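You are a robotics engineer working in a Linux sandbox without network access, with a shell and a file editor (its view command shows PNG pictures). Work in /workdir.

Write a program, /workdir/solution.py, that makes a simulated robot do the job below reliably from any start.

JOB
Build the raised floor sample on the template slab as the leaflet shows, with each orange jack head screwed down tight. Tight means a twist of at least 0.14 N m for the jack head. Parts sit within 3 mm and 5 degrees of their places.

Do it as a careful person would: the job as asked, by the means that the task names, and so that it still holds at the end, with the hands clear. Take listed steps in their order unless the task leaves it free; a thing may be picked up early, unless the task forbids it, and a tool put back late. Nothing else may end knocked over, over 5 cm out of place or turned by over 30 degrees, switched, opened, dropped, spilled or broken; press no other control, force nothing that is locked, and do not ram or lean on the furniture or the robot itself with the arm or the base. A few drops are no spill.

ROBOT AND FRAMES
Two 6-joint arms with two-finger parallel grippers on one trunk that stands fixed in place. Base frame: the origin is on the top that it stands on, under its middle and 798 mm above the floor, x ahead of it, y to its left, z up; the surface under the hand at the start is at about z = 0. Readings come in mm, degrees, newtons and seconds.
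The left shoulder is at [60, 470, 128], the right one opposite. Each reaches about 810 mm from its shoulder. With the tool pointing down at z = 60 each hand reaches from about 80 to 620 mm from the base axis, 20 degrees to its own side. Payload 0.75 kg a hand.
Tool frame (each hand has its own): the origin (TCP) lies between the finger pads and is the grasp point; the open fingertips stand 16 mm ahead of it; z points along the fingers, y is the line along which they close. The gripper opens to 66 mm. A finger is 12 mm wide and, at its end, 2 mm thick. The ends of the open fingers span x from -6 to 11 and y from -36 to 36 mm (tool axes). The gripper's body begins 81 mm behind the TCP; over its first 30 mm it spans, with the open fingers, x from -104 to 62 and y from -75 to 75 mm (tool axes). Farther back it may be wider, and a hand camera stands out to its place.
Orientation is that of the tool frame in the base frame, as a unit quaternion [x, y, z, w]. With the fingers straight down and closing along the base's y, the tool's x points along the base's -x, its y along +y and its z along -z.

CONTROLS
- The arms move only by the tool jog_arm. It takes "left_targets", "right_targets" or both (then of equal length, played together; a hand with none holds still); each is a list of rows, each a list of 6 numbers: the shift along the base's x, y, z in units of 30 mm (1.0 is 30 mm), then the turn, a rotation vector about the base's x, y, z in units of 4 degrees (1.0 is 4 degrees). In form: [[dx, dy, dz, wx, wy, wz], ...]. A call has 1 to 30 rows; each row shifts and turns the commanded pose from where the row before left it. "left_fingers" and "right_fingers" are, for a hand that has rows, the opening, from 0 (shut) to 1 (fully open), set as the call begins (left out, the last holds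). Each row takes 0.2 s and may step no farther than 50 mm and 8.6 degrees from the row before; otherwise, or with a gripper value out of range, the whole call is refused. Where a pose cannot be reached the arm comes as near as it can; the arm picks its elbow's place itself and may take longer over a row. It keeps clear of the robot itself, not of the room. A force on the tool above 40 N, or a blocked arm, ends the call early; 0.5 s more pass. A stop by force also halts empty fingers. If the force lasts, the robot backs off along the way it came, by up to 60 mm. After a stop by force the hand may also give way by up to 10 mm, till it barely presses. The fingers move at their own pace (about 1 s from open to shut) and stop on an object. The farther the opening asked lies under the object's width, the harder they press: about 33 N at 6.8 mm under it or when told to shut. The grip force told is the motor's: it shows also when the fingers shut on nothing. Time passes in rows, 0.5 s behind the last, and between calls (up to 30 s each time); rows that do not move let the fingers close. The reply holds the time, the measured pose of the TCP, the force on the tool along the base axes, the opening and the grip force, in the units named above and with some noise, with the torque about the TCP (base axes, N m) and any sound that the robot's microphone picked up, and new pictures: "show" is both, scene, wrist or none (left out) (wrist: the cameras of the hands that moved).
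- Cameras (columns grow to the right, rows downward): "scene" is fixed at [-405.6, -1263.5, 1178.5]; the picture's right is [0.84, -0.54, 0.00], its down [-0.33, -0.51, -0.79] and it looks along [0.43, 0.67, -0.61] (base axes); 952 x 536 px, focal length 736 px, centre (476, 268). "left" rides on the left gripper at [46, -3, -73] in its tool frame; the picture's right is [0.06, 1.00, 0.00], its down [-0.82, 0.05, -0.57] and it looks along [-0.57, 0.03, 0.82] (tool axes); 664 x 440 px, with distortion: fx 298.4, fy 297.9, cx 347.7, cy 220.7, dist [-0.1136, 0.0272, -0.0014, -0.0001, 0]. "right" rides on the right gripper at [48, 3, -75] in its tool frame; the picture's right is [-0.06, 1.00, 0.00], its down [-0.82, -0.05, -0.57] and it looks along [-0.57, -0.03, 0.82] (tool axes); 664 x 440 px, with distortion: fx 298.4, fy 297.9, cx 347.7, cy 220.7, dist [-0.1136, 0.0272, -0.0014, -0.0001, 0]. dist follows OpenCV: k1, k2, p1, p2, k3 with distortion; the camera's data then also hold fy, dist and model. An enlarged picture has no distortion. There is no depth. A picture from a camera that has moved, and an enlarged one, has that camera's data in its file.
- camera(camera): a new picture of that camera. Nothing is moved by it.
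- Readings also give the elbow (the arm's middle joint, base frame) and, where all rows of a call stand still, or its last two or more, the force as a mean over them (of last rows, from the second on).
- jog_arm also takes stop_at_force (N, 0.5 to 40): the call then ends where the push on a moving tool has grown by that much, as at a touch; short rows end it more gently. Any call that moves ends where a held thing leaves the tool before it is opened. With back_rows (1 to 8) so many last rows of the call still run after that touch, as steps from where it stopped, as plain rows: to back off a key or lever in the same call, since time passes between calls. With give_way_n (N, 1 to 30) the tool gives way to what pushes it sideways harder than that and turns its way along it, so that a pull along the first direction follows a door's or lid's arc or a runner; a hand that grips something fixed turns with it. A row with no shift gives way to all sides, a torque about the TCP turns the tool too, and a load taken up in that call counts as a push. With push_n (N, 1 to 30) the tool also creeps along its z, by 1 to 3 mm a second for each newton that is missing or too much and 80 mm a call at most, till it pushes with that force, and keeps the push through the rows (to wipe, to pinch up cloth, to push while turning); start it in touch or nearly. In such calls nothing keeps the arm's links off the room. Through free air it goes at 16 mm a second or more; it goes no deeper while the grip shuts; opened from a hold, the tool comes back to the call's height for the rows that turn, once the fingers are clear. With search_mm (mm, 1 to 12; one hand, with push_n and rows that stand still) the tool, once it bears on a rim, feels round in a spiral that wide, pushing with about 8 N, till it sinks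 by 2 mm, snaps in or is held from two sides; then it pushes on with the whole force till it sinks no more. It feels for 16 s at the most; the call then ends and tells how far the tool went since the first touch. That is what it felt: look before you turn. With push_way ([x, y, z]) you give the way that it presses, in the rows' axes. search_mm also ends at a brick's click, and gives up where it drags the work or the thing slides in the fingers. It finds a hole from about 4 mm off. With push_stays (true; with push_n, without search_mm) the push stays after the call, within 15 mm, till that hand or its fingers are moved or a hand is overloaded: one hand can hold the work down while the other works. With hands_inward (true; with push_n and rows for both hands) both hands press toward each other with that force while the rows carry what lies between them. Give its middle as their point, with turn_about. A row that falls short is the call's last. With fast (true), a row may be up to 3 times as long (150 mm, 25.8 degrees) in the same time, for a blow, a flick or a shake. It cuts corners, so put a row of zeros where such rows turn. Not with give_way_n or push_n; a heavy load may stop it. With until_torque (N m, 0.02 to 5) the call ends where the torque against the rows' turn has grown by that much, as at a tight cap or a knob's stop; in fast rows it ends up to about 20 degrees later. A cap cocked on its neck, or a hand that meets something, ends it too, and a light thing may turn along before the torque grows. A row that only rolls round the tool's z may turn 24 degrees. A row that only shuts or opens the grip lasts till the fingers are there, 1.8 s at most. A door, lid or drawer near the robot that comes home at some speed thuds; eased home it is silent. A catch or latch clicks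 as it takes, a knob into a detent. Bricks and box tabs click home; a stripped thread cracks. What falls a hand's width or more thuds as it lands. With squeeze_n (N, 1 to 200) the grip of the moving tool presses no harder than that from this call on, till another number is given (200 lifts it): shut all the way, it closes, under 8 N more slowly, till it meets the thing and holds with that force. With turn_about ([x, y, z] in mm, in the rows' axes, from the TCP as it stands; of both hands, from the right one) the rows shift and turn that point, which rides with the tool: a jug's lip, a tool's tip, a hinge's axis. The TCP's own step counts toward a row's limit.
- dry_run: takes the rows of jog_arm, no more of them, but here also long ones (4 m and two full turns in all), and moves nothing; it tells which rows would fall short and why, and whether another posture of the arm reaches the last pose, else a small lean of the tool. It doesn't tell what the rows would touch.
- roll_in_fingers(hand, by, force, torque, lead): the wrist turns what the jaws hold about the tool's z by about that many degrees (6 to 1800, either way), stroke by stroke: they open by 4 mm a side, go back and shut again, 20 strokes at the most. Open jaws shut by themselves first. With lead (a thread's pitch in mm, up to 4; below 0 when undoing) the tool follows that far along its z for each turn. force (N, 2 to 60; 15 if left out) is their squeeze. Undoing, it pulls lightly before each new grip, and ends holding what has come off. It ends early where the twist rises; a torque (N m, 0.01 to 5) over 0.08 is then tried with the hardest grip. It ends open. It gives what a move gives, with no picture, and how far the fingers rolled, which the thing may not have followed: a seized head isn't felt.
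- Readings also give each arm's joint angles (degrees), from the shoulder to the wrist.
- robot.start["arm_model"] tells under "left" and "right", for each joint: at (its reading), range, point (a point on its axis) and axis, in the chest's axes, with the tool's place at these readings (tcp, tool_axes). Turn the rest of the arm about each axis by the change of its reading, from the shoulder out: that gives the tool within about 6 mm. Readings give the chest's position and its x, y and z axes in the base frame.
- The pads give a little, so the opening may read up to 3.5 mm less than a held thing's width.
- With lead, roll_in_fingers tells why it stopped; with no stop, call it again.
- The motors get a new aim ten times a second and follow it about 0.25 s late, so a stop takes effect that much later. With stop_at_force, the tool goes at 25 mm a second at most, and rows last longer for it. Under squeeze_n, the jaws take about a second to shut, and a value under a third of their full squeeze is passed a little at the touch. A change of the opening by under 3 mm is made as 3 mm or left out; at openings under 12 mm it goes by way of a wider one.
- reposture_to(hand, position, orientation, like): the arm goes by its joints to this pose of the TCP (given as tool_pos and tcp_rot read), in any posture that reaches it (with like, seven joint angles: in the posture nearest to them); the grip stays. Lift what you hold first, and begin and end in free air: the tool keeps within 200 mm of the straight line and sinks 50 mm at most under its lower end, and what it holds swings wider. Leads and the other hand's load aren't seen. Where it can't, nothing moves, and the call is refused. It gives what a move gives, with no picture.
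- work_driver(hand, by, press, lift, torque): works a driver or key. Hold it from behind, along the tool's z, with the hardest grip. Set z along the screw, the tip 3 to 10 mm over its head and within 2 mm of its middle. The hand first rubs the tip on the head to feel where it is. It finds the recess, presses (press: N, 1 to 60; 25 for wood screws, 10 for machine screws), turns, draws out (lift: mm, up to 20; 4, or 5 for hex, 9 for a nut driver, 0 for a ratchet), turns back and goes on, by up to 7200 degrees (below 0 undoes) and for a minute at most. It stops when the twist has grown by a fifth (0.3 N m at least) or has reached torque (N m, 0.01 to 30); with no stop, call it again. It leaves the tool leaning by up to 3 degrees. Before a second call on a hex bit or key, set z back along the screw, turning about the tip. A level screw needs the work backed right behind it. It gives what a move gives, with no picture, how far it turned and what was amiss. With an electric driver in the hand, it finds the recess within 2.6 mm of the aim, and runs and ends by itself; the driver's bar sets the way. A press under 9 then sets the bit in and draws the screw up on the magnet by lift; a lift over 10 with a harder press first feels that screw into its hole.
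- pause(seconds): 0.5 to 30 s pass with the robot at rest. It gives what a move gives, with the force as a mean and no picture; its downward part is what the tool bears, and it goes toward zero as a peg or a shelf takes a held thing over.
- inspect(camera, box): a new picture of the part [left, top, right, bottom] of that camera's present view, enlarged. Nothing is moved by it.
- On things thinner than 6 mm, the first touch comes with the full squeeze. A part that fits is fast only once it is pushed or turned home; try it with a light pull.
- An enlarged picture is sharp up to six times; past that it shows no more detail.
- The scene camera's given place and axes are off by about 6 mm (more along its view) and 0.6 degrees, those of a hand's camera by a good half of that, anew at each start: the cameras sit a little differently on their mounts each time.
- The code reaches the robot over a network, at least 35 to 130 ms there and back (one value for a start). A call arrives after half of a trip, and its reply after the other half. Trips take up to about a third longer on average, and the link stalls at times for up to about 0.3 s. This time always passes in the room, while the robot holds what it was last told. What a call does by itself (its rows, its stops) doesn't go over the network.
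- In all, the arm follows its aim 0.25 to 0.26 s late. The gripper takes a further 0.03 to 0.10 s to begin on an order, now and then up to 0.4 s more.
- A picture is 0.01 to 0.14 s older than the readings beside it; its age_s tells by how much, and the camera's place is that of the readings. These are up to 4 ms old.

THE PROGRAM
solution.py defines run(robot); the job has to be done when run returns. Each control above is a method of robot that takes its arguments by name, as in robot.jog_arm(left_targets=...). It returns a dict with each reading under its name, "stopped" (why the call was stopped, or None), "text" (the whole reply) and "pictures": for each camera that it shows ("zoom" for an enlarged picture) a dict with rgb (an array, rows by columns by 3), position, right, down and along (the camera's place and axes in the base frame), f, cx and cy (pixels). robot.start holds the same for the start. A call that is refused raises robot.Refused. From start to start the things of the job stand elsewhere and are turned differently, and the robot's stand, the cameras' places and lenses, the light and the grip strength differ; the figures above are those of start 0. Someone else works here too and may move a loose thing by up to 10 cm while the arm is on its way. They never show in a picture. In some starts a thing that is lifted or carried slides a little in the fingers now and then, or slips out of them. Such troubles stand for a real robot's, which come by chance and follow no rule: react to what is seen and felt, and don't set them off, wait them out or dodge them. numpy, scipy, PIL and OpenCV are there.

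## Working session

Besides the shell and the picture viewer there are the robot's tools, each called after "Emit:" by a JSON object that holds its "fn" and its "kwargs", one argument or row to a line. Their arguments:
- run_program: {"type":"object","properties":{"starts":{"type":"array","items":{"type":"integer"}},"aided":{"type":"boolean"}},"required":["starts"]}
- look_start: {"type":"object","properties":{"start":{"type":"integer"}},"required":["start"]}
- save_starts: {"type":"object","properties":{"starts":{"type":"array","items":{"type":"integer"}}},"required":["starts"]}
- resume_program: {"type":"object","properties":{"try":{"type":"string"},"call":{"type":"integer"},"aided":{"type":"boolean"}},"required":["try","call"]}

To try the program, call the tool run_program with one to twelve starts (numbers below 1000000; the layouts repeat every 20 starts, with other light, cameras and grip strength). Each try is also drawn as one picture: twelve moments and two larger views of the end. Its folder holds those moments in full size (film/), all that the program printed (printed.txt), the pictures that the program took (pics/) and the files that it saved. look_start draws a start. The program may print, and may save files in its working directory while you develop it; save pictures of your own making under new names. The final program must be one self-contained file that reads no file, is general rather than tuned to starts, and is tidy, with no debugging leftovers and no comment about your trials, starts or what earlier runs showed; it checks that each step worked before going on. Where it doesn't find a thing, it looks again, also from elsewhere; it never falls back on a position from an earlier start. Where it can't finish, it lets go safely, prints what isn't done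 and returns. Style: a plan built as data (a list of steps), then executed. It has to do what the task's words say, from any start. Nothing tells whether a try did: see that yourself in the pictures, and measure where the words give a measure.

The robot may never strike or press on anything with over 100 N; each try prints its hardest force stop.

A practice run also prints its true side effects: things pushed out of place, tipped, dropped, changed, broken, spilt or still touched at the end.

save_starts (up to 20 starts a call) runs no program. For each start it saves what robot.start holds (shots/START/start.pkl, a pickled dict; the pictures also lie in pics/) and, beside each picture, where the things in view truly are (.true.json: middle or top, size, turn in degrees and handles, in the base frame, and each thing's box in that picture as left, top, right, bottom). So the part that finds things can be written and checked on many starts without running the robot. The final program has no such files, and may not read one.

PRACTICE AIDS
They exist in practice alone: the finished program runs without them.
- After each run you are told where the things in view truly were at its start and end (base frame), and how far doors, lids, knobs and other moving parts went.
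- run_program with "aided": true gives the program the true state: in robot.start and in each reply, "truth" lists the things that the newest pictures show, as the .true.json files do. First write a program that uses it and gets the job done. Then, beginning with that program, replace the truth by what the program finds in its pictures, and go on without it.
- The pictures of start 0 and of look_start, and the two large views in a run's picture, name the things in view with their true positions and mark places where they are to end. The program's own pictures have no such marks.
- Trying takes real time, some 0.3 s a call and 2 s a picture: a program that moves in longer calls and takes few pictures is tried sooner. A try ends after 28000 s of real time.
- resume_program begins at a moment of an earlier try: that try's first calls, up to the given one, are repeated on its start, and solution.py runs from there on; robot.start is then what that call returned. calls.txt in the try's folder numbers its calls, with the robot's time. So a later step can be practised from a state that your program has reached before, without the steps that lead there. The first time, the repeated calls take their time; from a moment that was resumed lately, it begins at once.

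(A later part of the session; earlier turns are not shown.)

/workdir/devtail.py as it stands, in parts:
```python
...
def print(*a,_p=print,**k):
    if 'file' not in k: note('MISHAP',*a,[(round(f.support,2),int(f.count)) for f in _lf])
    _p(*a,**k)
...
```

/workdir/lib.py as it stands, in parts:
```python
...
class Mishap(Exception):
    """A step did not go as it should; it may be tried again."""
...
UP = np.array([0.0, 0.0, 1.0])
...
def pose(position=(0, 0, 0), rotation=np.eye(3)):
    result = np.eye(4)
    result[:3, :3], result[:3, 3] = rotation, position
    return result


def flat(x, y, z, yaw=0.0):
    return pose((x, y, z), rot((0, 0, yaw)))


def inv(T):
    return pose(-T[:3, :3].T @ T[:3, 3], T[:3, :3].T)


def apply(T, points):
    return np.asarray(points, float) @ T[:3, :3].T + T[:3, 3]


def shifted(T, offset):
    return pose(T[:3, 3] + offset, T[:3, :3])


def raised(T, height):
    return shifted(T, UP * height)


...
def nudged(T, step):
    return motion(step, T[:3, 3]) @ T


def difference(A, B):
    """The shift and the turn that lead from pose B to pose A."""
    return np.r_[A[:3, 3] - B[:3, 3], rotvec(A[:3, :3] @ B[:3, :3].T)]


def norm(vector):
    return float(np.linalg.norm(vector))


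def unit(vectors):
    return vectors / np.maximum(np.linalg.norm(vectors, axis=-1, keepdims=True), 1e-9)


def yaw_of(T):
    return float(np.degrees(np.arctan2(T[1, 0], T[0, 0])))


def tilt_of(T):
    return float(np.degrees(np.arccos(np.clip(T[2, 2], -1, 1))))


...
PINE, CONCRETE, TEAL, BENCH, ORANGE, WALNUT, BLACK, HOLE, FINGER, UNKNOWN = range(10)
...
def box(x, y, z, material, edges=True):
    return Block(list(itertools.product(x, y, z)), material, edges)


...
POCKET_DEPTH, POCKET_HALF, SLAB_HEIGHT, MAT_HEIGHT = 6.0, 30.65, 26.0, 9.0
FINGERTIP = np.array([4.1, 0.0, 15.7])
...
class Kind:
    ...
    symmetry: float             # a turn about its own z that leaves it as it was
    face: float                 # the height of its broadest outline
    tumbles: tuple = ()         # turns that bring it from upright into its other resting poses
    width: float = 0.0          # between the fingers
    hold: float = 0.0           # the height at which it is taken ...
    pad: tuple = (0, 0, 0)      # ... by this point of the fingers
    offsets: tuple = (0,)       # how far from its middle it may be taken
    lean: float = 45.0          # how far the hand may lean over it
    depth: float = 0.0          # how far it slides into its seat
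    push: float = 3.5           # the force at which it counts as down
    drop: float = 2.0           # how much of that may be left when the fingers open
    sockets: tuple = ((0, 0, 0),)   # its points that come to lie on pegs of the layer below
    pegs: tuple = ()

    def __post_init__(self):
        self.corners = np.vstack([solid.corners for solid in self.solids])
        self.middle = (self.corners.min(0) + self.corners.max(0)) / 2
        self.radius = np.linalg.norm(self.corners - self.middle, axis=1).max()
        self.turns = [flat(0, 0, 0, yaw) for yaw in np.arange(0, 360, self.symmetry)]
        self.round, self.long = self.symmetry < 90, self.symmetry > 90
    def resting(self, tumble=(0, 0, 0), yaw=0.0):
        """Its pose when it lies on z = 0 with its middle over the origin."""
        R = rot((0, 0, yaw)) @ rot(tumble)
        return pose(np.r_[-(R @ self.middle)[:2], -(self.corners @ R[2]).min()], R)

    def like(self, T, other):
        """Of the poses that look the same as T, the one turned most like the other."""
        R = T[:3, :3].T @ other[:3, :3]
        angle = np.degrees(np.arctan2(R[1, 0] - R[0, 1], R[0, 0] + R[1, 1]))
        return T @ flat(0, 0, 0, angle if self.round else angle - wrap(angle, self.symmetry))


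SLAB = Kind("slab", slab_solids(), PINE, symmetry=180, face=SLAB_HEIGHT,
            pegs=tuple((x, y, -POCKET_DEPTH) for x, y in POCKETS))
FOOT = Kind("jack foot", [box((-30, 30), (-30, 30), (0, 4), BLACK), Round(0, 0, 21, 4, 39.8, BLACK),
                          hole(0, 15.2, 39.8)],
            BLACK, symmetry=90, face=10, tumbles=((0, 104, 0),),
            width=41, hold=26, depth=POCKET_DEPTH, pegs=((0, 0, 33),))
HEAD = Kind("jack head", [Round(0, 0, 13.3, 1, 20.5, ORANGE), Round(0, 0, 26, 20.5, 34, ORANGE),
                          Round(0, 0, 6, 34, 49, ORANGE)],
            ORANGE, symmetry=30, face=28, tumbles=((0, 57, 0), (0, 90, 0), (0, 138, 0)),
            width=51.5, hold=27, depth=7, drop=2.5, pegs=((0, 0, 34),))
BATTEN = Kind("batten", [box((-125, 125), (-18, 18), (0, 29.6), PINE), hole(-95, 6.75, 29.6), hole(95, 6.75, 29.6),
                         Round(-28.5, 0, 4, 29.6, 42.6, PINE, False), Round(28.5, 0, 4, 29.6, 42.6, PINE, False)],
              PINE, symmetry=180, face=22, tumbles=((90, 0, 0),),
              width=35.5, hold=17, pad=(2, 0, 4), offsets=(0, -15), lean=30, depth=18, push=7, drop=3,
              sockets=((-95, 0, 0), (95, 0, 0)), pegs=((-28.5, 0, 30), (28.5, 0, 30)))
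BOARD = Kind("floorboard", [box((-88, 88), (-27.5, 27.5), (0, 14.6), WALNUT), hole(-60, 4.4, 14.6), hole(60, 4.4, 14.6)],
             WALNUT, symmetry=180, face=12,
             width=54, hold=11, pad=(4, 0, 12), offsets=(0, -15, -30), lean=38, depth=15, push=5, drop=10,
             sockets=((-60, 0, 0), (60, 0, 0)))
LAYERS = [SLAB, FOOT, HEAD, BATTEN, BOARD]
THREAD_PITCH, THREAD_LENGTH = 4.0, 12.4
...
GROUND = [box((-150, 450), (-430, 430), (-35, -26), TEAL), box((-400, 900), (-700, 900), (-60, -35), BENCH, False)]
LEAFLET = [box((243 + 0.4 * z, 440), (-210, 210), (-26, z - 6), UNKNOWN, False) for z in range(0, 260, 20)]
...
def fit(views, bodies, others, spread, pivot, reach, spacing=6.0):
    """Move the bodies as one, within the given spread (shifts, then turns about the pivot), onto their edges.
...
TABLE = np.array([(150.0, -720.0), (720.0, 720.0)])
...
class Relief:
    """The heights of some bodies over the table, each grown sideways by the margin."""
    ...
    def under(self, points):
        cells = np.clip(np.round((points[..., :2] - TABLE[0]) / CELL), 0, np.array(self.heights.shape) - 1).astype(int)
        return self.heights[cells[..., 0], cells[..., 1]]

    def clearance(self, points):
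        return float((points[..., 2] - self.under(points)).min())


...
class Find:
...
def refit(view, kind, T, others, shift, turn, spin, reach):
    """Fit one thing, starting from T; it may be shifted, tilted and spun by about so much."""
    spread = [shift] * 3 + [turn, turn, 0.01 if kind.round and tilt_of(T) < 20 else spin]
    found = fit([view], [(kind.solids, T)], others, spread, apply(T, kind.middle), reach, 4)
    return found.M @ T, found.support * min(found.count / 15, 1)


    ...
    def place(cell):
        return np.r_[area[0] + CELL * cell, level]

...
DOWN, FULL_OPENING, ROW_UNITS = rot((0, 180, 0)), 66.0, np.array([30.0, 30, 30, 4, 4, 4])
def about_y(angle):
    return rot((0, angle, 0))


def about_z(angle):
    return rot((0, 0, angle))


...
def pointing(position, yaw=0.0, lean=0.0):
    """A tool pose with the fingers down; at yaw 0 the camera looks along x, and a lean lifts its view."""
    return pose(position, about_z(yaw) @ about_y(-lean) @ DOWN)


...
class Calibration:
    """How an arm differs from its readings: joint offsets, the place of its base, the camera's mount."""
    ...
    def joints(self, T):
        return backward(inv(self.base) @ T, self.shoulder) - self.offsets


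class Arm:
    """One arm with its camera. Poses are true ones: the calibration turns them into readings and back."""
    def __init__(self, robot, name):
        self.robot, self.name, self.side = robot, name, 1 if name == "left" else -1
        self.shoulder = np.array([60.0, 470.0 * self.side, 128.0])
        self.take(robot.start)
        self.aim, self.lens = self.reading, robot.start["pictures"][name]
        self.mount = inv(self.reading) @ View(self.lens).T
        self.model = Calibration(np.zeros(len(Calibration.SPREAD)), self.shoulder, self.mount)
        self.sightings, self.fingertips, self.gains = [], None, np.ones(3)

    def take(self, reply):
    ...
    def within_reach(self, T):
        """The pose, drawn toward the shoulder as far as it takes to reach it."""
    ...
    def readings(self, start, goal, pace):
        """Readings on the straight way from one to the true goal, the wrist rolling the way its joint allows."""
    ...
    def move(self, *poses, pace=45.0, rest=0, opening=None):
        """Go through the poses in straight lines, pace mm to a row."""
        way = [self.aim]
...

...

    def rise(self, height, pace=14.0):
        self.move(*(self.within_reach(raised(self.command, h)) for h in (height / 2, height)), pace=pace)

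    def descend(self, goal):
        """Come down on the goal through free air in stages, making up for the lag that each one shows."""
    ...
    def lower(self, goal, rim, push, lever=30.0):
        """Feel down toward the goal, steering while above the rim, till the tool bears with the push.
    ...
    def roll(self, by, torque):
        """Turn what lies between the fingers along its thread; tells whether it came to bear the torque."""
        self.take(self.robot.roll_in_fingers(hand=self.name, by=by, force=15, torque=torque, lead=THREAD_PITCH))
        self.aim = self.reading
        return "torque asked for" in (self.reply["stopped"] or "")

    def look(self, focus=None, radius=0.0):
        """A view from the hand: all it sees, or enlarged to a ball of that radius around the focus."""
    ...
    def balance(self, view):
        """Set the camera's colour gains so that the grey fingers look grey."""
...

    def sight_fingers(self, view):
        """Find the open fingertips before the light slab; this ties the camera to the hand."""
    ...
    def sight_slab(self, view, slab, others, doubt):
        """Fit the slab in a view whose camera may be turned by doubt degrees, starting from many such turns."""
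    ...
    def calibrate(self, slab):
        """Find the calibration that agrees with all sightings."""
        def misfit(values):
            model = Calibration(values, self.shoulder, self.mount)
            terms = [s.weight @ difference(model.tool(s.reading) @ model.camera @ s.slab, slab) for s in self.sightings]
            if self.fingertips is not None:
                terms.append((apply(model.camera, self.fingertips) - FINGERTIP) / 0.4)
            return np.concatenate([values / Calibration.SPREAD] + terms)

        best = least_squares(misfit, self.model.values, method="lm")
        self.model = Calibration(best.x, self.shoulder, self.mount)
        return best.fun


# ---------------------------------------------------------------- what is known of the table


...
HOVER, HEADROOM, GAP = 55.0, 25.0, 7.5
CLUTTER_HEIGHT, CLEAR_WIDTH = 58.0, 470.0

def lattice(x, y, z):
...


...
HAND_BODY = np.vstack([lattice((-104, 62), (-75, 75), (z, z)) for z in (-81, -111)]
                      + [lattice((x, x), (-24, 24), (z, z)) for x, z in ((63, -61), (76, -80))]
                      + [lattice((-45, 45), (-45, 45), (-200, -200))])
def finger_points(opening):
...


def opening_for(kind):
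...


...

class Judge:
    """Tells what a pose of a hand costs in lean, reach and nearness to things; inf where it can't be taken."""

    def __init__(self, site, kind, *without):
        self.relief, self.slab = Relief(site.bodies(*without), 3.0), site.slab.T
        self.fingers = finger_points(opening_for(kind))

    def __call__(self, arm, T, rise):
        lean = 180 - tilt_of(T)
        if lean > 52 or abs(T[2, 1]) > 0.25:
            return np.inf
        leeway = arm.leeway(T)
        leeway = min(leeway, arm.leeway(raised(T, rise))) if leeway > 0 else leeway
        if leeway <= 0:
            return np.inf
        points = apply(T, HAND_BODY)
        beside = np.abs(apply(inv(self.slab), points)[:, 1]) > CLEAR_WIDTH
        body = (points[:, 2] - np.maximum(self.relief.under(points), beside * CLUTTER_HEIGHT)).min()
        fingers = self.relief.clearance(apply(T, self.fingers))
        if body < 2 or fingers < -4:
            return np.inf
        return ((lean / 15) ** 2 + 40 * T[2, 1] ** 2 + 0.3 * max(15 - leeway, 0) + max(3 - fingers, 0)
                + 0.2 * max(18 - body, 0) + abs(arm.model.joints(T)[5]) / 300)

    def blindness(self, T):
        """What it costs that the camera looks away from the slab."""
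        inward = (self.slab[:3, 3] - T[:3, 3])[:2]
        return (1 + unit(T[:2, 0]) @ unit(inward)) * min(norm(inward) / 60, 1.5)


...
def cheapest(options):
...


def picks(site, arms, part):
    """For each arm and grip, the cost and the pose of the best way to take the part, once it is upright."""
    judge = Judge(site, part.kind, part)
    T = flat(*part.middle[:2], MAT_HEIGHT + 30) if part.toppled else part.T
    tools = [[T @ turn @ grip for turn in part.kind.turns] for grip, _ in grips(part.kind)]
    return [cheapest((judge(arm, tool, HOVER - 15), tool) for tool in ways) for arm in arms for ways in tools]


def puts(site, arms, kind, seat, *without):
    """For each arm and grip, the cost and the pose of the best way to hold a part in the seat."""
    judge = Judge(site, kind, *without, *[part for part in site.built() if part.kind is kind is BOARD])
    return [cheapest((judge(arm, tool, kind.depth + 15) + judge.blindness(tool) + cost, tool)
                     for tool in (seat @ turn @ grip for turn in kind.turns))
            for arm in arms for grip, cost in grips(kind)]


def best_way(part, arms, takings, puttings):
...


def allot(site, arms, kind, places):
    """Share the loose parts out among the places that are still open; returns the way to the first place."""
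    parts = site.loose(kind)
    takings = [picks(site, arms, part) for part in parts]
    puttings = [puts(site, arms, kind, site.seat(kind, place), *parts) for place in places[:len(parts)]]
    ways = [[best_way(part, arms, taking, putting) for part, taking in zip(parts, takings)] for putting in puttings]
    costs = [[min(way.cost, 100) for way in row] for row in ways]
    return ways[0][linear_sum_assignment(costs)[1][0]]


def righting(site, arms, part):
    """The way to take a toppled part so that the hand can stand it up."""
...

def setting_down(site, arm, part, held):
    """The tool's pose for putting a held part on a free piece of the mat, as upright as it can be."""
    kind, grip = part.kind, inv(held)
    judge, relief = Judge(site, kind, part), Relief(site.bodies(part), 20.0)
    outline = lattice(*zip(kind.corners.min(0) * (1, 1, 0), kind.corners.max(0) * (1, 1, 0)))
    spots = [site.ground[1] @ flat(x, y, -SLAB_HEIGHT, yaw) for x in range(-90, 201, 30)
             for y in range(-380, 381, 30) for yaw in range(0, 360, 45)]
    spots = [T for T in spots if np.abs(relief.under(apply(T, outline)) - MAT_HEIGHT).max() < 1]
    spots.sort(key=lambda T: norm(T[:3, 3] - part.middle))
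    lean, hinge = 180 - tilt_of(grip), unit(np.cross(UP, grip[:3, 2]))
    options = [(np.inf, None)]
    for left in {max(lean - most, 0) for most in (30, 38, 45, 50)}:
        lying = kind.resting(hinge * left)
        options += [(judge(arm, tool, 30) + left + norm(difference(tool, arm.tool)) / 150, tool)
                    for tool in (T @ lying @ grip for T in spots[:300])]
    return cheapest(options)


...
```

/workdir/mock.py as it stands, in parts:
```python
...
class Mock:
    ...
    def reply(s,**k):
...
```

```bash
cd /workdir; python3 - <<'E'
import re
def sub(path,a,b,n=1):
    s=open(path).read(); assert s.count(a)>=1,(path,a); 
    if n==1: assert s.count(a)==1,(path,a,s.count(a))
    open(path,'w').write(s.replace(a,b))
# ---- parts
p='src/c_parts.py'
sub(p,'''    depth: float = 0.0          # how far it slides into its seat
''','''    steady: float = 10.0        # the tilt from which it falls back on its base
    depth: float = 0.0          # how far it slides into its seat
''')
sub(p,'''    sockets: tuple = ((0, 0, 0),) ''','''    slack: float = 15.0         # how much wider they open then
    sockets: tuple = ((0, 0, 0),) ''')
sub(p,"width=41, hold=26, depth=POCKET_DEPTH,","width=41, hold=26, steady=35, depth=POCKET_DEPTH,")
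sub(p,"lean=38, depth=15, push=5, drop=10,","lean=38, depth=14, push=5, drop=10, slack=7,")
# ---- arm
p='src/e_arm.py'
sub(p,'''    def rise(self, height, pace=14.0):
        self.move(*(self.within_reach(raised(self.command, h)) for h in (height / 2, height)), pace=pace)
''','''    def rise(self, height):
        self.move(*(self.within_reach(raised(self.command, h)) for h in (height / 2, height)), pace=14, rest=1)
''')
sub(p,'''        """Turn what lies between the fingers along its thread; tells whether it came to bear the torque."""
''','''        """Turn what lies between the fingers along its thread; tells how far, and whether it bore the torque."""
''')
sub(p,'''        return "torque asked for" in (self.reply["stopped"] or "")''','''        return abs(self.reply.get("fingers rolled", 0)), "torque asked for" in (self.reply["stopped"] or "")''')
sub(p,'''        """Find the calibration that agrees with all sightings."""''','''        """Find the calibration that agrees with the sightings, dropping those that the others speak against."""''')
sub(p,'''        self.model = Calibration(best.x, self.shoulder, self.mount)
        return best.fun
''','''        self.model = Calibration(best.x, self.shoulder, self.mount)
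        misses = np.linalg.norm(best.fun[len(best.x):][:6 * len(self.sightings)].reshape(-1, 6), axis=1)
        if len(misses) > 4 and misses.max() > 5:
            del self.sightings[misses.argmax()]
            self.calibrate(slab)
''')
E
cat > src/f_site.py <<'E'


# ---------------------------------------------------------------- what is known of the table


@dataclass(eq=False)
class Part:
    kind: Kind
    T: np.ndarray
    sight: tuple = (0, 0, 0)    # the line along which it was last seen
    place: tuple = None         # where on the slab it sits, once it does
    way: "Way" = None           # how it got there

    @property
    def body(self):
        return self.kind.solids, self.T

    @property
    def middle(self):
        return apply(self.T, self.kind.middle)

    @property
    def toppled(self):
        return tilt_of(self.T) > 25


def levelled(T, z):
    return flat(T[0, 3], T[1, 3], z, yaw_of(T))


class Site:
    """The slab, what is built on it and the parts that still lie about."""

    def __init__(self, slab):
        self.slab, self.parts = Part(SLAB, slab, place=(0, 0, 0)), []
        self.ground, self.leaflet = (GROUND, slab), (LEAFLET, slab)
        self.failures = []      # poses of a hand at which the present step has failed
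        self.phantoms = []      # points at which a part was sought in vain

    def loose(self, kind):
        return [part for part in self.parts if part.kind is kind and part.place is None]

    def strays(self, kind):
        """The loose parts that lie on the slab."""
        return [part for part in self.loose(kind) if (abs(apply(inv(self.slab.T), part.middle)[:2]) < (110, 145)).all()]

    def built(self):
        return [self.slab] + [part for part in self.parts if part.place is not None]

    def at(self, kind, place):
        return next((part for part in self.parts if part.kind is kind and part.place == place), None)

    def bodies(self, *without):
        return [self.ground, self.leaflet] + [part.body for part in [self.slab] + self.parts if part not in without]

    def seat(self, kind, place):
        """The pose for a part at a place: as drawn, but drawn toward where the pegs below it were seen."""
        below = LAYERS[:LAYERS.index(kind)]
        height = sum(layer.pegs[0][2] for layer in below) - (THREAD_LENGTH if HEAD in below else 0)
        T = self.slab.T @ flat(place[0], place[1], height, place[2])
        pegs = np.vstack([apply(part.T, part.kind.pegs) for part in self.built() if part.kind is below[-1]])
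        sockets = apply(T, kind.sockets)
        pegs = pegs[np.linalg.norm(pegs[None] - sockets[:, None], axis=2).argmin(1)]
        shift = np.clip(pegs - sockets, -2, 2) * (0.6, 0.6, 0.3)
        span, skew = sockets[-1] - sockets[0], shift[-1] - shift[0]
        spin = np.degrees(np.cross(span, skew)[2] / max(span @ span, 1))
        return nudged(T, np.r_[shift.mean(0), 0, 0, spin])

    def locate(self, view, part):
        """Follow the slab, which may have slid; returns the correction that the view's pose needs near the part."""
        built = self.built()
        marks = [other for other in built if other is not part]

        def fitted(start, spread, reach):
            bodies = [(mark.kind.solids, start @ mark.T) for mark in marks]
            found = fit([view], bodies, self.bodies(*marks), spread, part.middle, reach, 5)
            return found.support * min(found.count / 25, 1), found.M @ start

        wide = [12, 12, 2, 0.3, 0.3, 4], 22
        support, M = fitted(np.eye(4), [2, 2, 1, 0.3, 0.3, 0.4], 5)
        if support < 0.58:
            support, M = max((support + 0.03, M), fitted(np.eye(4), *wide), key=lambda pair: pair[0])
        if support < 0.42:
            starts = (flat(x, y, 0) for x, y in itertools.product(range(-90, 91, 30), repeat=2))
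            support, M = max((fitted(start, *wide) for start in starts), key=lambda pair: pair[0])
            if support < 0.62:
                raise Mishap("the slab isn't seen where it was")
        slide = levelled(M @ self.slab.T, self.slab.T[2, 3]) @ inv(self.slab.T)
        for other in built:
            other.T = slide @ other.T
        return slide @ inv(M)

    def search(self, view, kind, centre, half, most, sought=None):
        """Find parts of a kind around the centre, passing over the known ones save the one that is sought."""
        area = np.clip([centre[:2] - half, centre[:2] + half], *TABLE)
        others = [part for part in [self.slab] + self.parts if part is not sought]
        known = [part for part in others if part.place is None or part.kind.material == kind.material]
        ground = [self.ground] + [part.body for part in others if part not in known]
        return search(view, kind, [self.leaflet] + [part.body for part in known], ground, area, most, sought and sought.T)

    def credit(self, find):
        """How far a find is to be believed."""
        core = apply(find.T, find.kind.middle + 0.4 * (find.kind.corners - find.kind.middle))
        heights = Relief([part.body for part in self.parts]).under(np.vstack([core, find.middle]))
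        taken = (heights > find.middle[2] - 4).mean() > 0.25
        return find.score - taken - 0.08 * sum(norm(point - find.middle) < 30 for point in self.phantoms)
E
python3 - <<'E'
def sub(path,a,b):
    s=open(path).read(); assert s.count(a)==1,(path,a,s.count(a))
    open(path,'w').write(s.replace(a,b))
p='/workdir/src/g_plan.py'
sub(p,"CLUTTER_HEIGHT, CLEAR_WIDTH = 58.0, 470.0","CLUTTER_HEIGHT, CLEAR_WIDTH, SHOULDER_RADIUS = 58.0, 470.0, 115.0")
sub(p,'''class Judge:
    """Tells what a pose of a hand costs in lean, reach and nearness to things; inf where it can't be taken."""

    def __init__(self, site, kind, *without):
        self.relief, self.slab = Relief(site.bodies(*without), 3.0), site.slab.T
        self.fingers = finger_points(opening_for(kind))
''','''def blindness(T, sight):
    """What it costs that the hand's camera doesn't look along this line."""
    return (1 + unit(T[:2, 0]) @ unit(np.array(sight[:2]))) * min(norm(sight[:2]) / 60, 1.5)


class Judge:
    """Tells what a pose of a hand costs in lean, reach, nearness to things and failures; inf where it can't be taken."""

    def __init__(self, site, kind, *without):
        self.relief, self.slab = Relief(site.bodies(*without), 3.0), site.slab.T
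        self.fingers, self.failures = finger_points(opening_for(kind)), np.reshape(site.failures, (-1, 4, 4))
''')
sub(p,'''        if body < 2 or fingers < -4:
            return np.inf
        return ((lean / 15) ** 2 + 40 * T[2, 1] ** 2 + 0.3 * max(15 - leeway, 0) + max(3 - fingers, 0)
                + 0.2 * max(18 - body, 0) + abs(arm.model.joints(T)[5]) / 300)

    def blindness(self, T):
        """What it costs that the camera looks away from the slab."""
        inward = (self.slab[:3, 3] - T[:3, 3])[:2]
        return (1 + unit(T[:2, 0]) @ unit(inward)) * min(norm(inward) / 60, 1.5)
''','''        shoulder = np.linalg.norm((points - arm.shoulder)[:, :2], axis=1).min() - SHOULDER_RADIUS
        if body < 3 or fingers < -4 or shoulder < -25:
            return np.inf
        failures = (np.linalg.norm((self.failures - T)[:, :2] / (0.4, 0.4, 0.3, 30), axis=(1, 2)) < 1).sum()
        return ((lean / 15) ** 2 + 40 * T[2, 1] ** 2 + 0.3 * max(15 - leeway, 0) + max(3 - fingers, 0)
                + 0.3 * max(18 - body, 0) + 0.6 * max(-shoulder, 0) + 6 * failures + abs(arm.model.joints(T)[5]) / 300)

    def outlook(self, T):
        """What it costs that the camera looks away from the slab."""
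        return blindness(T, self.slab[:3, 3] - T[:3, 3])
''')
sub(p,'''    return [cheapest((judge(arm, tool, HOVER - 15), tool) for tool in ways) for arm in arms for ways in tools]''',
'''    return [cheapest((judge(arm, tool, HOVER - 15) + 0.4 * blindness(tool, part.sight), tool) for tool in ways)
            for arm in arms for ways in tools]''')
sub(p,"judge.blindness(tool) + cost","judge.outlook(tool) + cost")
sub(p,'''def allot(site, arms, kind, places):
    """Share the loose parts out among the places that are still open; returns the way to the first place."""
    parts = site.loose(kind)
''','''def allot(site, arms, kind, places):
    """Share the loose parts out among the places that are still open; returns the way to the first place."""
    parts = site.strays(kind) or site.loose(kind)
''')
s=open(p).read()
s=s[:s.index('def setting_down')]+'''def shifting(site, arms, part):
    """The way to take an upright part only to put it down elsewhere."""
    takings = picks(site, arms, part)
    return best_way(part, arms, takings, [(0, None)] * len(takings))


def setting_down(site, arm, part, held):
    """The tool's pose for putting a held part on a free piece of the mat toward the slab, as upright as it can be."""
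    kind, grip = part.kind, inv(held)
    judge, relief = Judge(site, kind, part), Relief(site.bodies(part), 22.0)
    outline = lattice(*zip(kind.corners.min(0) * (1, 1, 0), kind.corners.max(0) * (1, 1, 0)))
    spots = [site.ground[1] @ flat(x, y, -SLAB_HEIGHT, yaw) for x in range(-90, 201, 30)
             for y in range(-380, 381, 30) for yaw in range(0, 360, 45)]
    spots = [T for T in spots if np.abs(relief.under(apply(T, outline)) - MAT_HEIGHT).max() < 1]
    spots.sort(key=lambda T: norm(T[:3, 3] - (2 * part.middle + site.slab.middle) / 3))
    lean, hinge = 180 - tilt_of(grip), unit(np.cross(UP, grip[:3, 2]))
    options = [(np.inf, None)]
    for left in {max(lean - most, 0) for most in (30, 38, 45, 50)}:
        lying, cost = kind.resting(hinge * left), (left / 20) ** 2 + 20 * (left > kind.steady)
        options += [(judge(arm, tool, 30) + cost + norm(difference(tool, arm.tool)) / 150, tool)
                    for tool in (T @ lying @ grip for T in spots[:400])]
    return cheapest(options)


def reaching(site, arms, part, point, most_lean):
    """The arm, the first one by choice, and the pose that bring a tool to a point on a part as upright as can be."""
    judge = Judge(site, part.kind, part, *site.built())
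    cost, arm, tool = cheapest(
        (judge(arm, tool, 0) + 4 * (lean / most_lean) ** 2 + 0.3 * judge.outlook(tool) + arms.index(arm), arm, tool)
        for arm in arms for lean in np.linspace(0, most_lean, 5) for yaw in range(0, 360, 30)
        for tool in [pointing(point, yaw, lean)])
    if cost == np.inf:
        raise Mishap(f"no hand reaches the {part.kind.name}")
    return arm, tool
'''
open(p,'w').write(s)
E
cat > src/h_job.py <<'E'


# ---------------------------------------------------------------- the job

# Poses of a hand as x, y (from the slab, y toward its own side), z, yaw (toward the other side) and lean.
OVERVIEWS = [(350, 330, 330, 90, 0), (300, 200, 330, 60, 0), (420, 250, 300, 110, 10)]
GAUGING = [(-15, 130, 150, 90, 8), (-15, 130, 150, 15, 8), (-15, 130, 150, 150, 8), (-75, 170, 210, 50, 0),
           (-115, 130, 120, 40, 20), (55, 150, 130, 110, 10)]
SURVEYS = ([(115, 280, 290, 0, 0), (-45, 330, 320, 0, 0), (45, 560, 330, 90, 0), (45, 410, 330, 90, 0)],
           [(0, 250, 330, 90, 0), (-70, 80, 300, 10, 0), (-110, 250, 300, 0, -10), (130, 450, 300, 0, 10),
            (120, 480, 300, 140, 0), (45, 660, 330, 90, 0)])
PARKING = (230, 430, 300, 20, 0)

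TIGHT, ATTEMPTS, TIME_LIMIT = 0.24, 7, 3000


@dataclass
class Step:
    action: str
    kind: Kind = SLAB
    place: tuple = None

    def __str__(self):
        return f"{self.action} {self.kind.name}" + (f" at {self.place[:2]}" if self.place else "")


PLAN = ([Step("gauge")]
        + [Step("set", FOOT, (x, y, 0)) for y in (95, -95) for x in (60, -60)]
        + [Step(action, HEAD, (x, y, 0)) for y in (-95, 95) for x in (60, -60) for action in ("set", "screw")]
        + [Step("set", BATTEN, (x, 0, 90)) for x in (60, -60)]
        + [Step("set", BOARD, (0, y, 0)) for y in (28.5, -28.5)]
        + [Step("check", BOARD, (0, 28.5, 0))])


def open_places(site, kind):
    return [step.place for step in PLAN if step.action == "set" and step.kind is kind and not site.at(kind, step.place)]


def stance(arm, spot, origin=np.eye(4)):
    x, y, z, yaw, lean = spot
    return arm.within_reach(pointing((origin[0, 3] + x, origin[1, 3] + arm.side * y, z), -arm.side * yaw, lean))


def stepped_back(tool, kind):
    """The pose from which the camera sees the near end of a long part, too."""
    return shifted(tool, unit(tool[:3, 0] * (1, 1, 0)) * 80 * kind.long)


@dataclass
class Hold:
    """A part in a hand, with its pose in the tool frame."""
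    arm: Arm
    part: Part
    T: np.ndarray

    def follow(self):
        self.part.T = self.arm.tool @ self.T


class Builder:
    def __init__(self, robot):
        self.arms, self.mishaps = [Arm(robot, "right"), Arm(robot, "left")], (Mishap, robot.Refused)
        self.site, self.hold, self.goal = None, None, None
        self.busy, self.surveys = list(self.arms), list(SURVEYS)

    @property
    def time(self):
        return max(arm.reply["time_s"] for arm in self.arms)

    @property
    def busy_first(self):
        return sorted(self.arms, key=lambda arm: arm not in self.busy)

    # ---- getting about

    def travel(self, arm, goal, opening=None):
        """Take the hand and its load to the goal over all that is in the way, with the other hand parked."""
        for other in [other for other in self.busy if other is not arm]:
            self.park(other)
        self.busy, self.goal = [arm], goal
        self.fly(arm, goal, opening)

    def park(self, arm):
        self.fly(arm, stance(arm, PARKING), FULL_OPENING)

    def fly(self, arm, goal, opening):
        start, top = arm.tool, 140.0
        load = self.hold if self.hold and self.hold.arm is arm else None
        if self.site:
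            points = [HAND_BODY, finger_points(arm.opening)]
            if load:
                points.append(apply(load.T, lattice(*zip(load.part.kind.corners.min(0), load.part.kind.corners.max(0)))))
            relief, points = Relief(self.site.bodies(load and load.part), 15.0), np.vstack(points)
            relief.heights = np.maximum(relief.heights, CLUTTER_HEIGHT - 10)
            way = [start] + [arm.model.tool(reading) for reading in arm.readings(arm.reading, goal, 15)]
            top = max(T[2, 3] + HEADROOM - relief.clearance(apply(T, points)) for T in way)
        poses = []
        if norm(difference(goal, start) * (1, 1, 0, 2, 2, 2)) > 25:
            rise, fall = top + 10 - start[2, 3], top - goal[2, 3]
            poses += [raised(start, height) for height in (30, rise) if 0 < height <= rise]
            poses += [raised(goal, max(fall, 15))]
        arm.move(*map(arm.within_reach, poses + [goal]), pace=35 if load else 45, rest=1, opening=opening)

    # ---- finding things

    def find_slab(self, arm):
        """A view of the slab from a hand whose errors aren't known yet, and the slab's pose by that view."""
        mat = [([box(*TABLE.T, (0, MAT_HEIGHT), TEAL, False)], np.eye(4))]
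        for spot in OVERVIEWS:
            self.travel(arm, stance(arm, spot), FULL_OPENING)
            arm.balance(arm.look())
            view = arm.look()
            for find in search(view, SLAB, [], mat, np.array([(200.0, -320.0), (520.0, 320.0)]), 2, least=0.3):
                slab = levelled(SLAB.like(find.T, np.eye(4)), MAT_HEIGHT + SLAB_HEIGHT)
                sighting, found = arm.sight_slab(view, slab, mat, 6)
                if found.support > 0.55 and found.count > 40:
                    return sighting, slab
        raise Mishap("the slab isn't found")

    def gauge(self, _step):
        """Calibrate both arms on the slab, which also fixes where the slab is."""
        self.site = slab = None
        for arm in self.arms:
            arm.forget()
            sighting, seen = self.find_slab(arm)
            slab = seen if slab is None else slab
            arm.sightings.append(sighting)
            for spot in GAUGING:
                slab = self.adjust(arm, slab)
                self.travel(arm, stance(arm, spot, slab))
                if arm.fingertips is None:
                    arm.sight_fingers(arm.look(apply(arm.tool, FINGERTIP), 34))
                    arm.calibrate(slab)
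                sighting, found = arm.sight_slab(arm.look(), slab, [(GROUND, slab)], 6 if len(arm.sightings) < 3 else 3)
                arm.sightings += [sighting] * (found.support > 0.55)
            slab = self.adjust(arm, slab)
            if len(arm.sightings) < 5 or arm.fingertips is None:
                raise Mishap(f"the {arm.name} camera didn't see the slab or the fingers well enough")
        self.site = Site(slab)

    def adjust(self, arm, slab):
        """Calibrate an arm; the first arm's base says where the slab is."""
        arm.calibrate(slab)
        if arm is self.arms[0]:
            slab = levelled(inv(arm.model.base) @ slab, slab[2, 3])
            arm.calibrate(slab)
        return slab

    def survey(self, spots):
        """Look over the table with both hands and list the parts that are still missing."""
        site, finds = self.site, []

        def missing(kind):
            return len(site.loose(kind)) < len(open_places(site, kind))

        for arm in self.busy_first:
            for spot in spots:
                self.travel(arm, stance(arm, spot, site.slab.T), FULL_OPENING)
                view = arm.look()
                for kind in filter(missing, LAYERS[1:]):
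                    finds += [(find, view.eye) for find in site.search(view, kind, view.eye + 60 * view.T[:3, 2], 380, 4)]
        for find, eye in sorted(finds, key=lambda pair: -site.credit(pair[0])):
            if missing(find.kind) and site.credit(find) > 0.55:
                site.parts.append(Part(find.kind, find.T, find.middle - eye))

    def spot(self, arm, part, half, least):
        """Look for a part around where it was; tells whether it is seen."""
        view = arm.look()
        finds = [find for find in self.site.search(view, part.kind, part.middle, half, 3, part)
                 if find.score > least and find.support > 0.45 or find.support > 0.68]
        if finds:
            best = max(finds, key=lambda find: find.score + find.support - norm(find.middle - part.middle) / 1000)
            part.T, part.sight = part.kind.like(best.T, part.T), best.middle - view.eye
        return bool(finds)

    def refind(self, arm, part):
        """Look for a part from higher up and from two sides; one that isn't seen is struck off the list."""
        heading = np.degrees(np.arctan2(*(part.middle - arm.shoulder)[1::-1]))
        for yaw in (heading, -arm.side * 100):
            position = np.r_[part.middle[:2], 270] - about_z(yaw) @ (60, 0, 0)
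            self.travel(arm, arm.within_reach(pointing(position, yaw)), FULL_OPENING)
            if self.spot(arm, part, 230, 0.58):
                return
        self.site.parts.remove(part)
        self.site.phantoms.append(part.middle)
        raise Mishap(f"a {part.kind.name} isn't where it was")

    # ---- setting parts

    def choose(self, kind, place):
        """The way to bring a part to the place, or else to lay one so that it can be brought."""
        site = self.site
        places = [place] + [other for other in open_places(site, kind) if other != place]
        while len(site.loose(kind)) < len(places) and self.surveys:
            self.survey(self.surveys.pop(0))
        if len(site.loose(kind)) >= len(places):
            self.surveys = list(SURVEYS)
        if not site.loose(kind):
            raise Mishap(f"no {kind.name} is found")
        way = allot(site, self.arms, kind, places)
        if way.part.toppled:
            way = righting(site, self.arms, way.part)
        elif way.cost == np.inf:
            way = shifting(site, self.arms, way.part)
        if way.cost == np.inf:
            self.travel(way.arm, stance(way.arm, PARKING))
            self.refind(min(self.arms, key=lambda arm: norm(arm.shoulder - way.part.middle)), way.part)
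            raise Mishap(f"no hand can take the {kind.name}")
        return way

    def fetch(self, kind, place):
        """Take a part for the place, looking at it from close by first."""
        for _ in range(9):
            way = self.choose(kind, place)
            arm, part = way.arm, way.part
            before = way.pick @ inv(way.grip)
            self.travel(arm, raised(way.pick, HOVER), opening_for(kind))
            if not self.spot(arm, part, 130, 0.5):
                self.site.failures.append(way.pick)
                self.refind(arm, part)
                continue
            now = kind.like(part.T, before)
            if norm(difference(now, before)) < 12:
                self.take(arm, part, now @ way.grip)
                if way.put is not None:
                    return way
                self.set_down()
        raise Mishap(f"the {kind.name} doesn't stay in one place")

    def take(self, arm, part, tool):
        arm.descend(tool)
        arm.grip(0)
        if abs(arm.opening - part.kind.width) > 4:
            raise Mishap(f"the fingers missed the {part.kind.name}")
        T = inv(arm.tool) @ part.T
        T[1, 3] -= apply(T, (0, 0, part.kind.hold))[1]
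        self.hold = Hold(arm, part, T)
        arm.rise(36)
        if part.kind.long:
            self.examine(arm.look())

    def examine(self, view):
        """See how the part lies in the fingers, where it may have slid or swung; tells whether it is seen."""
        hold, kind = self.hold, self.hold.part.kind
        hold.follow()
        tool, others = hold.arm.tool, self.site.bodies(hold.part)
        T, support = refit(view, kind, hold.part.T, others, 2, 3, 3, 5)
        if support < 0.62:
            guesses = [tool @ pose((0, 0, slide), about_y(swing)) @ hold.T for slide in (0, 8) for swing in (-9, 0, 9)]
            T, support = max([(T, support + 0.08)] + [refit(view, kind, guess, others, 4, 6, 3, 10) for guess in guesses],
                             key=lambda pair: pair[1])
        if support > 0.5:
            hold.T, hold.part.T = inv(tool) @ T, T
        return support > 0.5

    def insert(self, way, place):
        """Bring the held part into its seat, measuring part and seat in one picture before each try."""
        arm, hold, kind = way.arm, self.hold, way.part.kind
        turned = way.put @ inv(way.grip)
        hold.T = kind.like(hold.T, inv(way.grip))
        aside = (self.site.slab.T[:3, 3] - turned[:3, 3]) * (1, 1, 0) * kind.long
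        for _ in range(4):
            self.travel(arm, stepped_back(shifted(turned, aside + UP * (kind.depth + 28)) @ inv(hold.T), kind))
            view = arm.look()
            if not self.examine(view):
                raise Mishap(f"the {kind.name} has shifted in the fingers")
            correction = self.site.locate(view, hold.part)
            tool = inv(correction) @ kind.like(self.site.seat(kind, place), turned) @ inv(hold.T)
            left = arm.lower(tool, kind.depth, kind.push, max(kind.sockets[-1][0], 30))
            if left < kind.drop and (left < 3 or not self.examine(arm.look()) or tilt_of(hold.part.T) < 2.5):
                return
            arm.rise(kind.depth + 36)
        raise Mishap(f"the {kind.name} doesn't go into its seat")

    def release(self):
        arm, part = self.hold.arm, self.hold.part
        self.hold.follow()
        self.hold = None
        arm.move(raised(arm.command, 4))
        arm.grip(part.kind.width + part.kind.slack)
        arm.rise(HOVER)

    def measure(self, arm, part, *guesses):
        """Find a part on the slab from where the hand is, starting from these poses; tells whether it is seen."""
        before, view = self.site.slab.T, arm.look()
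        view.T = self.site.locate(view, part) @ view.T
        slide, others = self.site.slab.T @ inv(before), self.site.bodies(part)
        T, support = max((refit(view, part.kind, slide @ T, others, 3, 2, 2, 6) for T in guesses), key=lambda pair: pair[1])
        if support > 0.45:
            part.T = part.kind.like(T, part.T)
        return support > 0.45

    def press(self, part):
        """Push a part that sticks on its pegs down with the shut fingers, toward its higher end."""
        kind = part.kind
        along = kind.sockets[-1][0] * np.clip(np.degrees(part.T[2, 0]) / 2, -0.7, 0.7)
        top = apply(part.T, (along, 0, kind.solids[0].corners[:, 2].max()))
        arm, tool = reaching(self.site, self.busy_first, part, top + UP * FINGERTIP[2], 35)
        tool = pose(top, tool[:3, :3]) @ pose(-FINGERTIP)
        self.travel(arm, raised(tool, 30), 0)
        arm.grip(0)
        arm.lower(raised(tool, -kind.depth), kind.depth, 12)
        arm.rise(45)

    def settle(self, part, place):
        """See whether a part sits in its place, pressing a long one home if it sticks."""
        kind, arm, part.place = part.kind, part.way.arm, None
        for tries in range(4):
            if kind.long or tries:
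                self.travel(arm, stepped_back(raised(part.way.put, HOVER + 10 * tries), kind), FULL_OPENING)
            seat = kind.like(self.site.seat(kind, place), part.T)
            if not self.measure(arm, part, seat, part.T):
                continue
            miss = difference(part.T, kind.like(self.site.seat(kind, place), part.T))
            if norm(miss[:2]) > 3.5 or abs(miss[5]) > 3.5:
                return False
            if miss[2] < 2 and tilt_of(part.T) < (1.5 if kind.long else 4):
                part.place = place
                return True
            if not kind.long or tries == 3:
                return False
            self.press(part)
        return False

    def set(self, step):
        """Bring a part to its place and see that it sits there."""
        way = self.fetch(step.kind, step.place)
        way.part.way = way
        self.insert(way, step.place)
        self.release()
        if not self.calm(self.settle, way.part, step.place):
            raise Mishap(f"the {step.kind.name} doesn't sit in its place")

    def check(self, step):
        """See that a part still sits in its place, and set it again if it doesn't."""
        part = self.site.at(step.kind, step.place)
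        if not (part and self.calm(self.settle, part, step.place)):
            self.set(step)

    def screw(self, step):
        """Screw a jack head down till it bears the torque twice running, and see that it has gone the whole way."""
        part = self.site.at(HEAD, step.place)
        arm, tool = reaching(self.site, self.busy_first, part, apply(part.T, (0, 0, HEAD.hold)), 6)

        def home():
            return raised(self.site.seat(HEAD, step.place), -THREAD_LENGTH)

        def thread_left():
            self.travel(arm, raised(tool, HOVER - 8), FULL_OPENING)
            if not self.measure(arm, part, *(raised(home(), share * THREAD_LENGTH) for share in (0, 0.5, 1))):
                raise Mishap("the jack head isn't seen in its place")
            return part.T[2, 3] - home()[2, 3]

        left, streak = thread_left(), 0
        for _ in range(10):
            grasp = pose(apply(home(), (0, 0, HEAD.hold + max(left, 0) - 5)), tool[:3, :3])
            arm.descend(HEAD.like(grasp, arm.tool))
            turned, tight = arm.roll(720, TIGHT)
            left, streak = left - turned / 360 * THREAD_PITCH, streak + 1 if tight else 0
            if streak == 2:
                break
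        arm.rise(HOVER)
        if thread_left() > 2.5 or streak < 2:
            raise Mishap("the jack head isn't down tight")

    # ---- mishaps

    def recover(self):
        """Free the hand that was at work, and find what it had again."""
        arm, hold = self.busy[0], self.hold
        if hold and abs(arm.opening - hold.part.kind.width) < 5:
            return self.set_down()
        self.hold = None
        if hold:
            hold.follow()
            kind, middle = hold.part.kind, hold.part.middle
            hold.part.T = shifted(kind.resting(yaw=yaw_of(hold.part.T)), np.r_[middle[:2], MAT_HEIGHT])
        elif arm.opening > 20:
            arm.grip(arm.opening + GAP)
        arm.rise(HOVER)
        if hold:
            self.refind(arm, hold.part)

    def set_down(self):
        """Put the held part on the mat."""
        arm, part = self.hold.arm, self.hold.part
        self.hold.follow()
        cost, tool = setting_down(self.site, arm, part, self.hold.T)
        if cost == np.inf:
            tool = raised(arm.tool, -Relief(self.site.bodies(part)).clearance(apply(part.T, part.kind.corners)))
        self.travel(arm, raised(tool, 28))
        arm.lower(raised(tool, -6), 6, 3.5)
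        self.release()

    def attempt(self, step):
        """Do a step, with a few more tries after mishaps; tells whether it is done."""
        if self.site:
            self.site.failures.clear()
        for _ in range(ATTEMPTS):
            if self.time > TIME_LIMIT:
                break
            try:
                getattr(self, step.action)(step)
                return True
            except self.mishaps as mishap:
                self.heed(mishap)
                self.calm(self.recover)
        return False

    def calm(self, action, *arguments):
        """Do an action, and again if it meets a mishap."""
        for _ in range(3):
            try:
                return action(*arguments)
            except self.mishaps as mishap:
                self.heed(mishap)

    def heed(self, mishap):
        print(mishap)
        self.surveys = list(SURVEYS)
        if self.site:
            self.site.failures.append(self.goal)


def run(robot):
    builder = Builder(robot)
    for index, step in enumerate(PLAN):
        if not builder.attempt(step):
            print("Not done: " + "; ".join(map(str, PLAN[index:])))
            break
    for arm in builder.busy_first:
        builder.calm(builder.park, arm)
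E
python3 - <<'E'
def sub(path,a,b):
    s=open(path).read(); assert s.count(a)==1,(path,a,s.count(a))
    open(path,'w').write(s.replace(a,b))
p='/workdir/src/e_arm.py'
sub(p,'''        self.model = Calibration(np.zeros(len(Calibration.SPREAD)), self.shoulder, self.mount)
        self.sightings, self.fingertips, self.gains = [], None, np.ones(3)
''','''        self.forget()

    def forget(self):
        self.model = Calibration(np.zeros(len(Calibration.SPREAD)), self.shoulder, self.mount)
        self.sightings, self.fingertips, self.gains = [], None, np.ones(3)
''')
p='/workdir/src/h_job.py'
sub(p,'''            self.travel(way.arm, stance(way.arm, PARKING))
''','')
E
./build.sh; python3 -m pyflakes lib.py; awk 'length>120{print FILENAME": "FNR}' src/*.py
```

```text
src/c_parts.py: 91
src/f_site.py: 99
src/g_plan.py: 41
src/h_job.py: 92
src/h_job.py: 161
src/h_job.py: 249
src/h_job.py: 287
python3.13: No module named pyflakes
```

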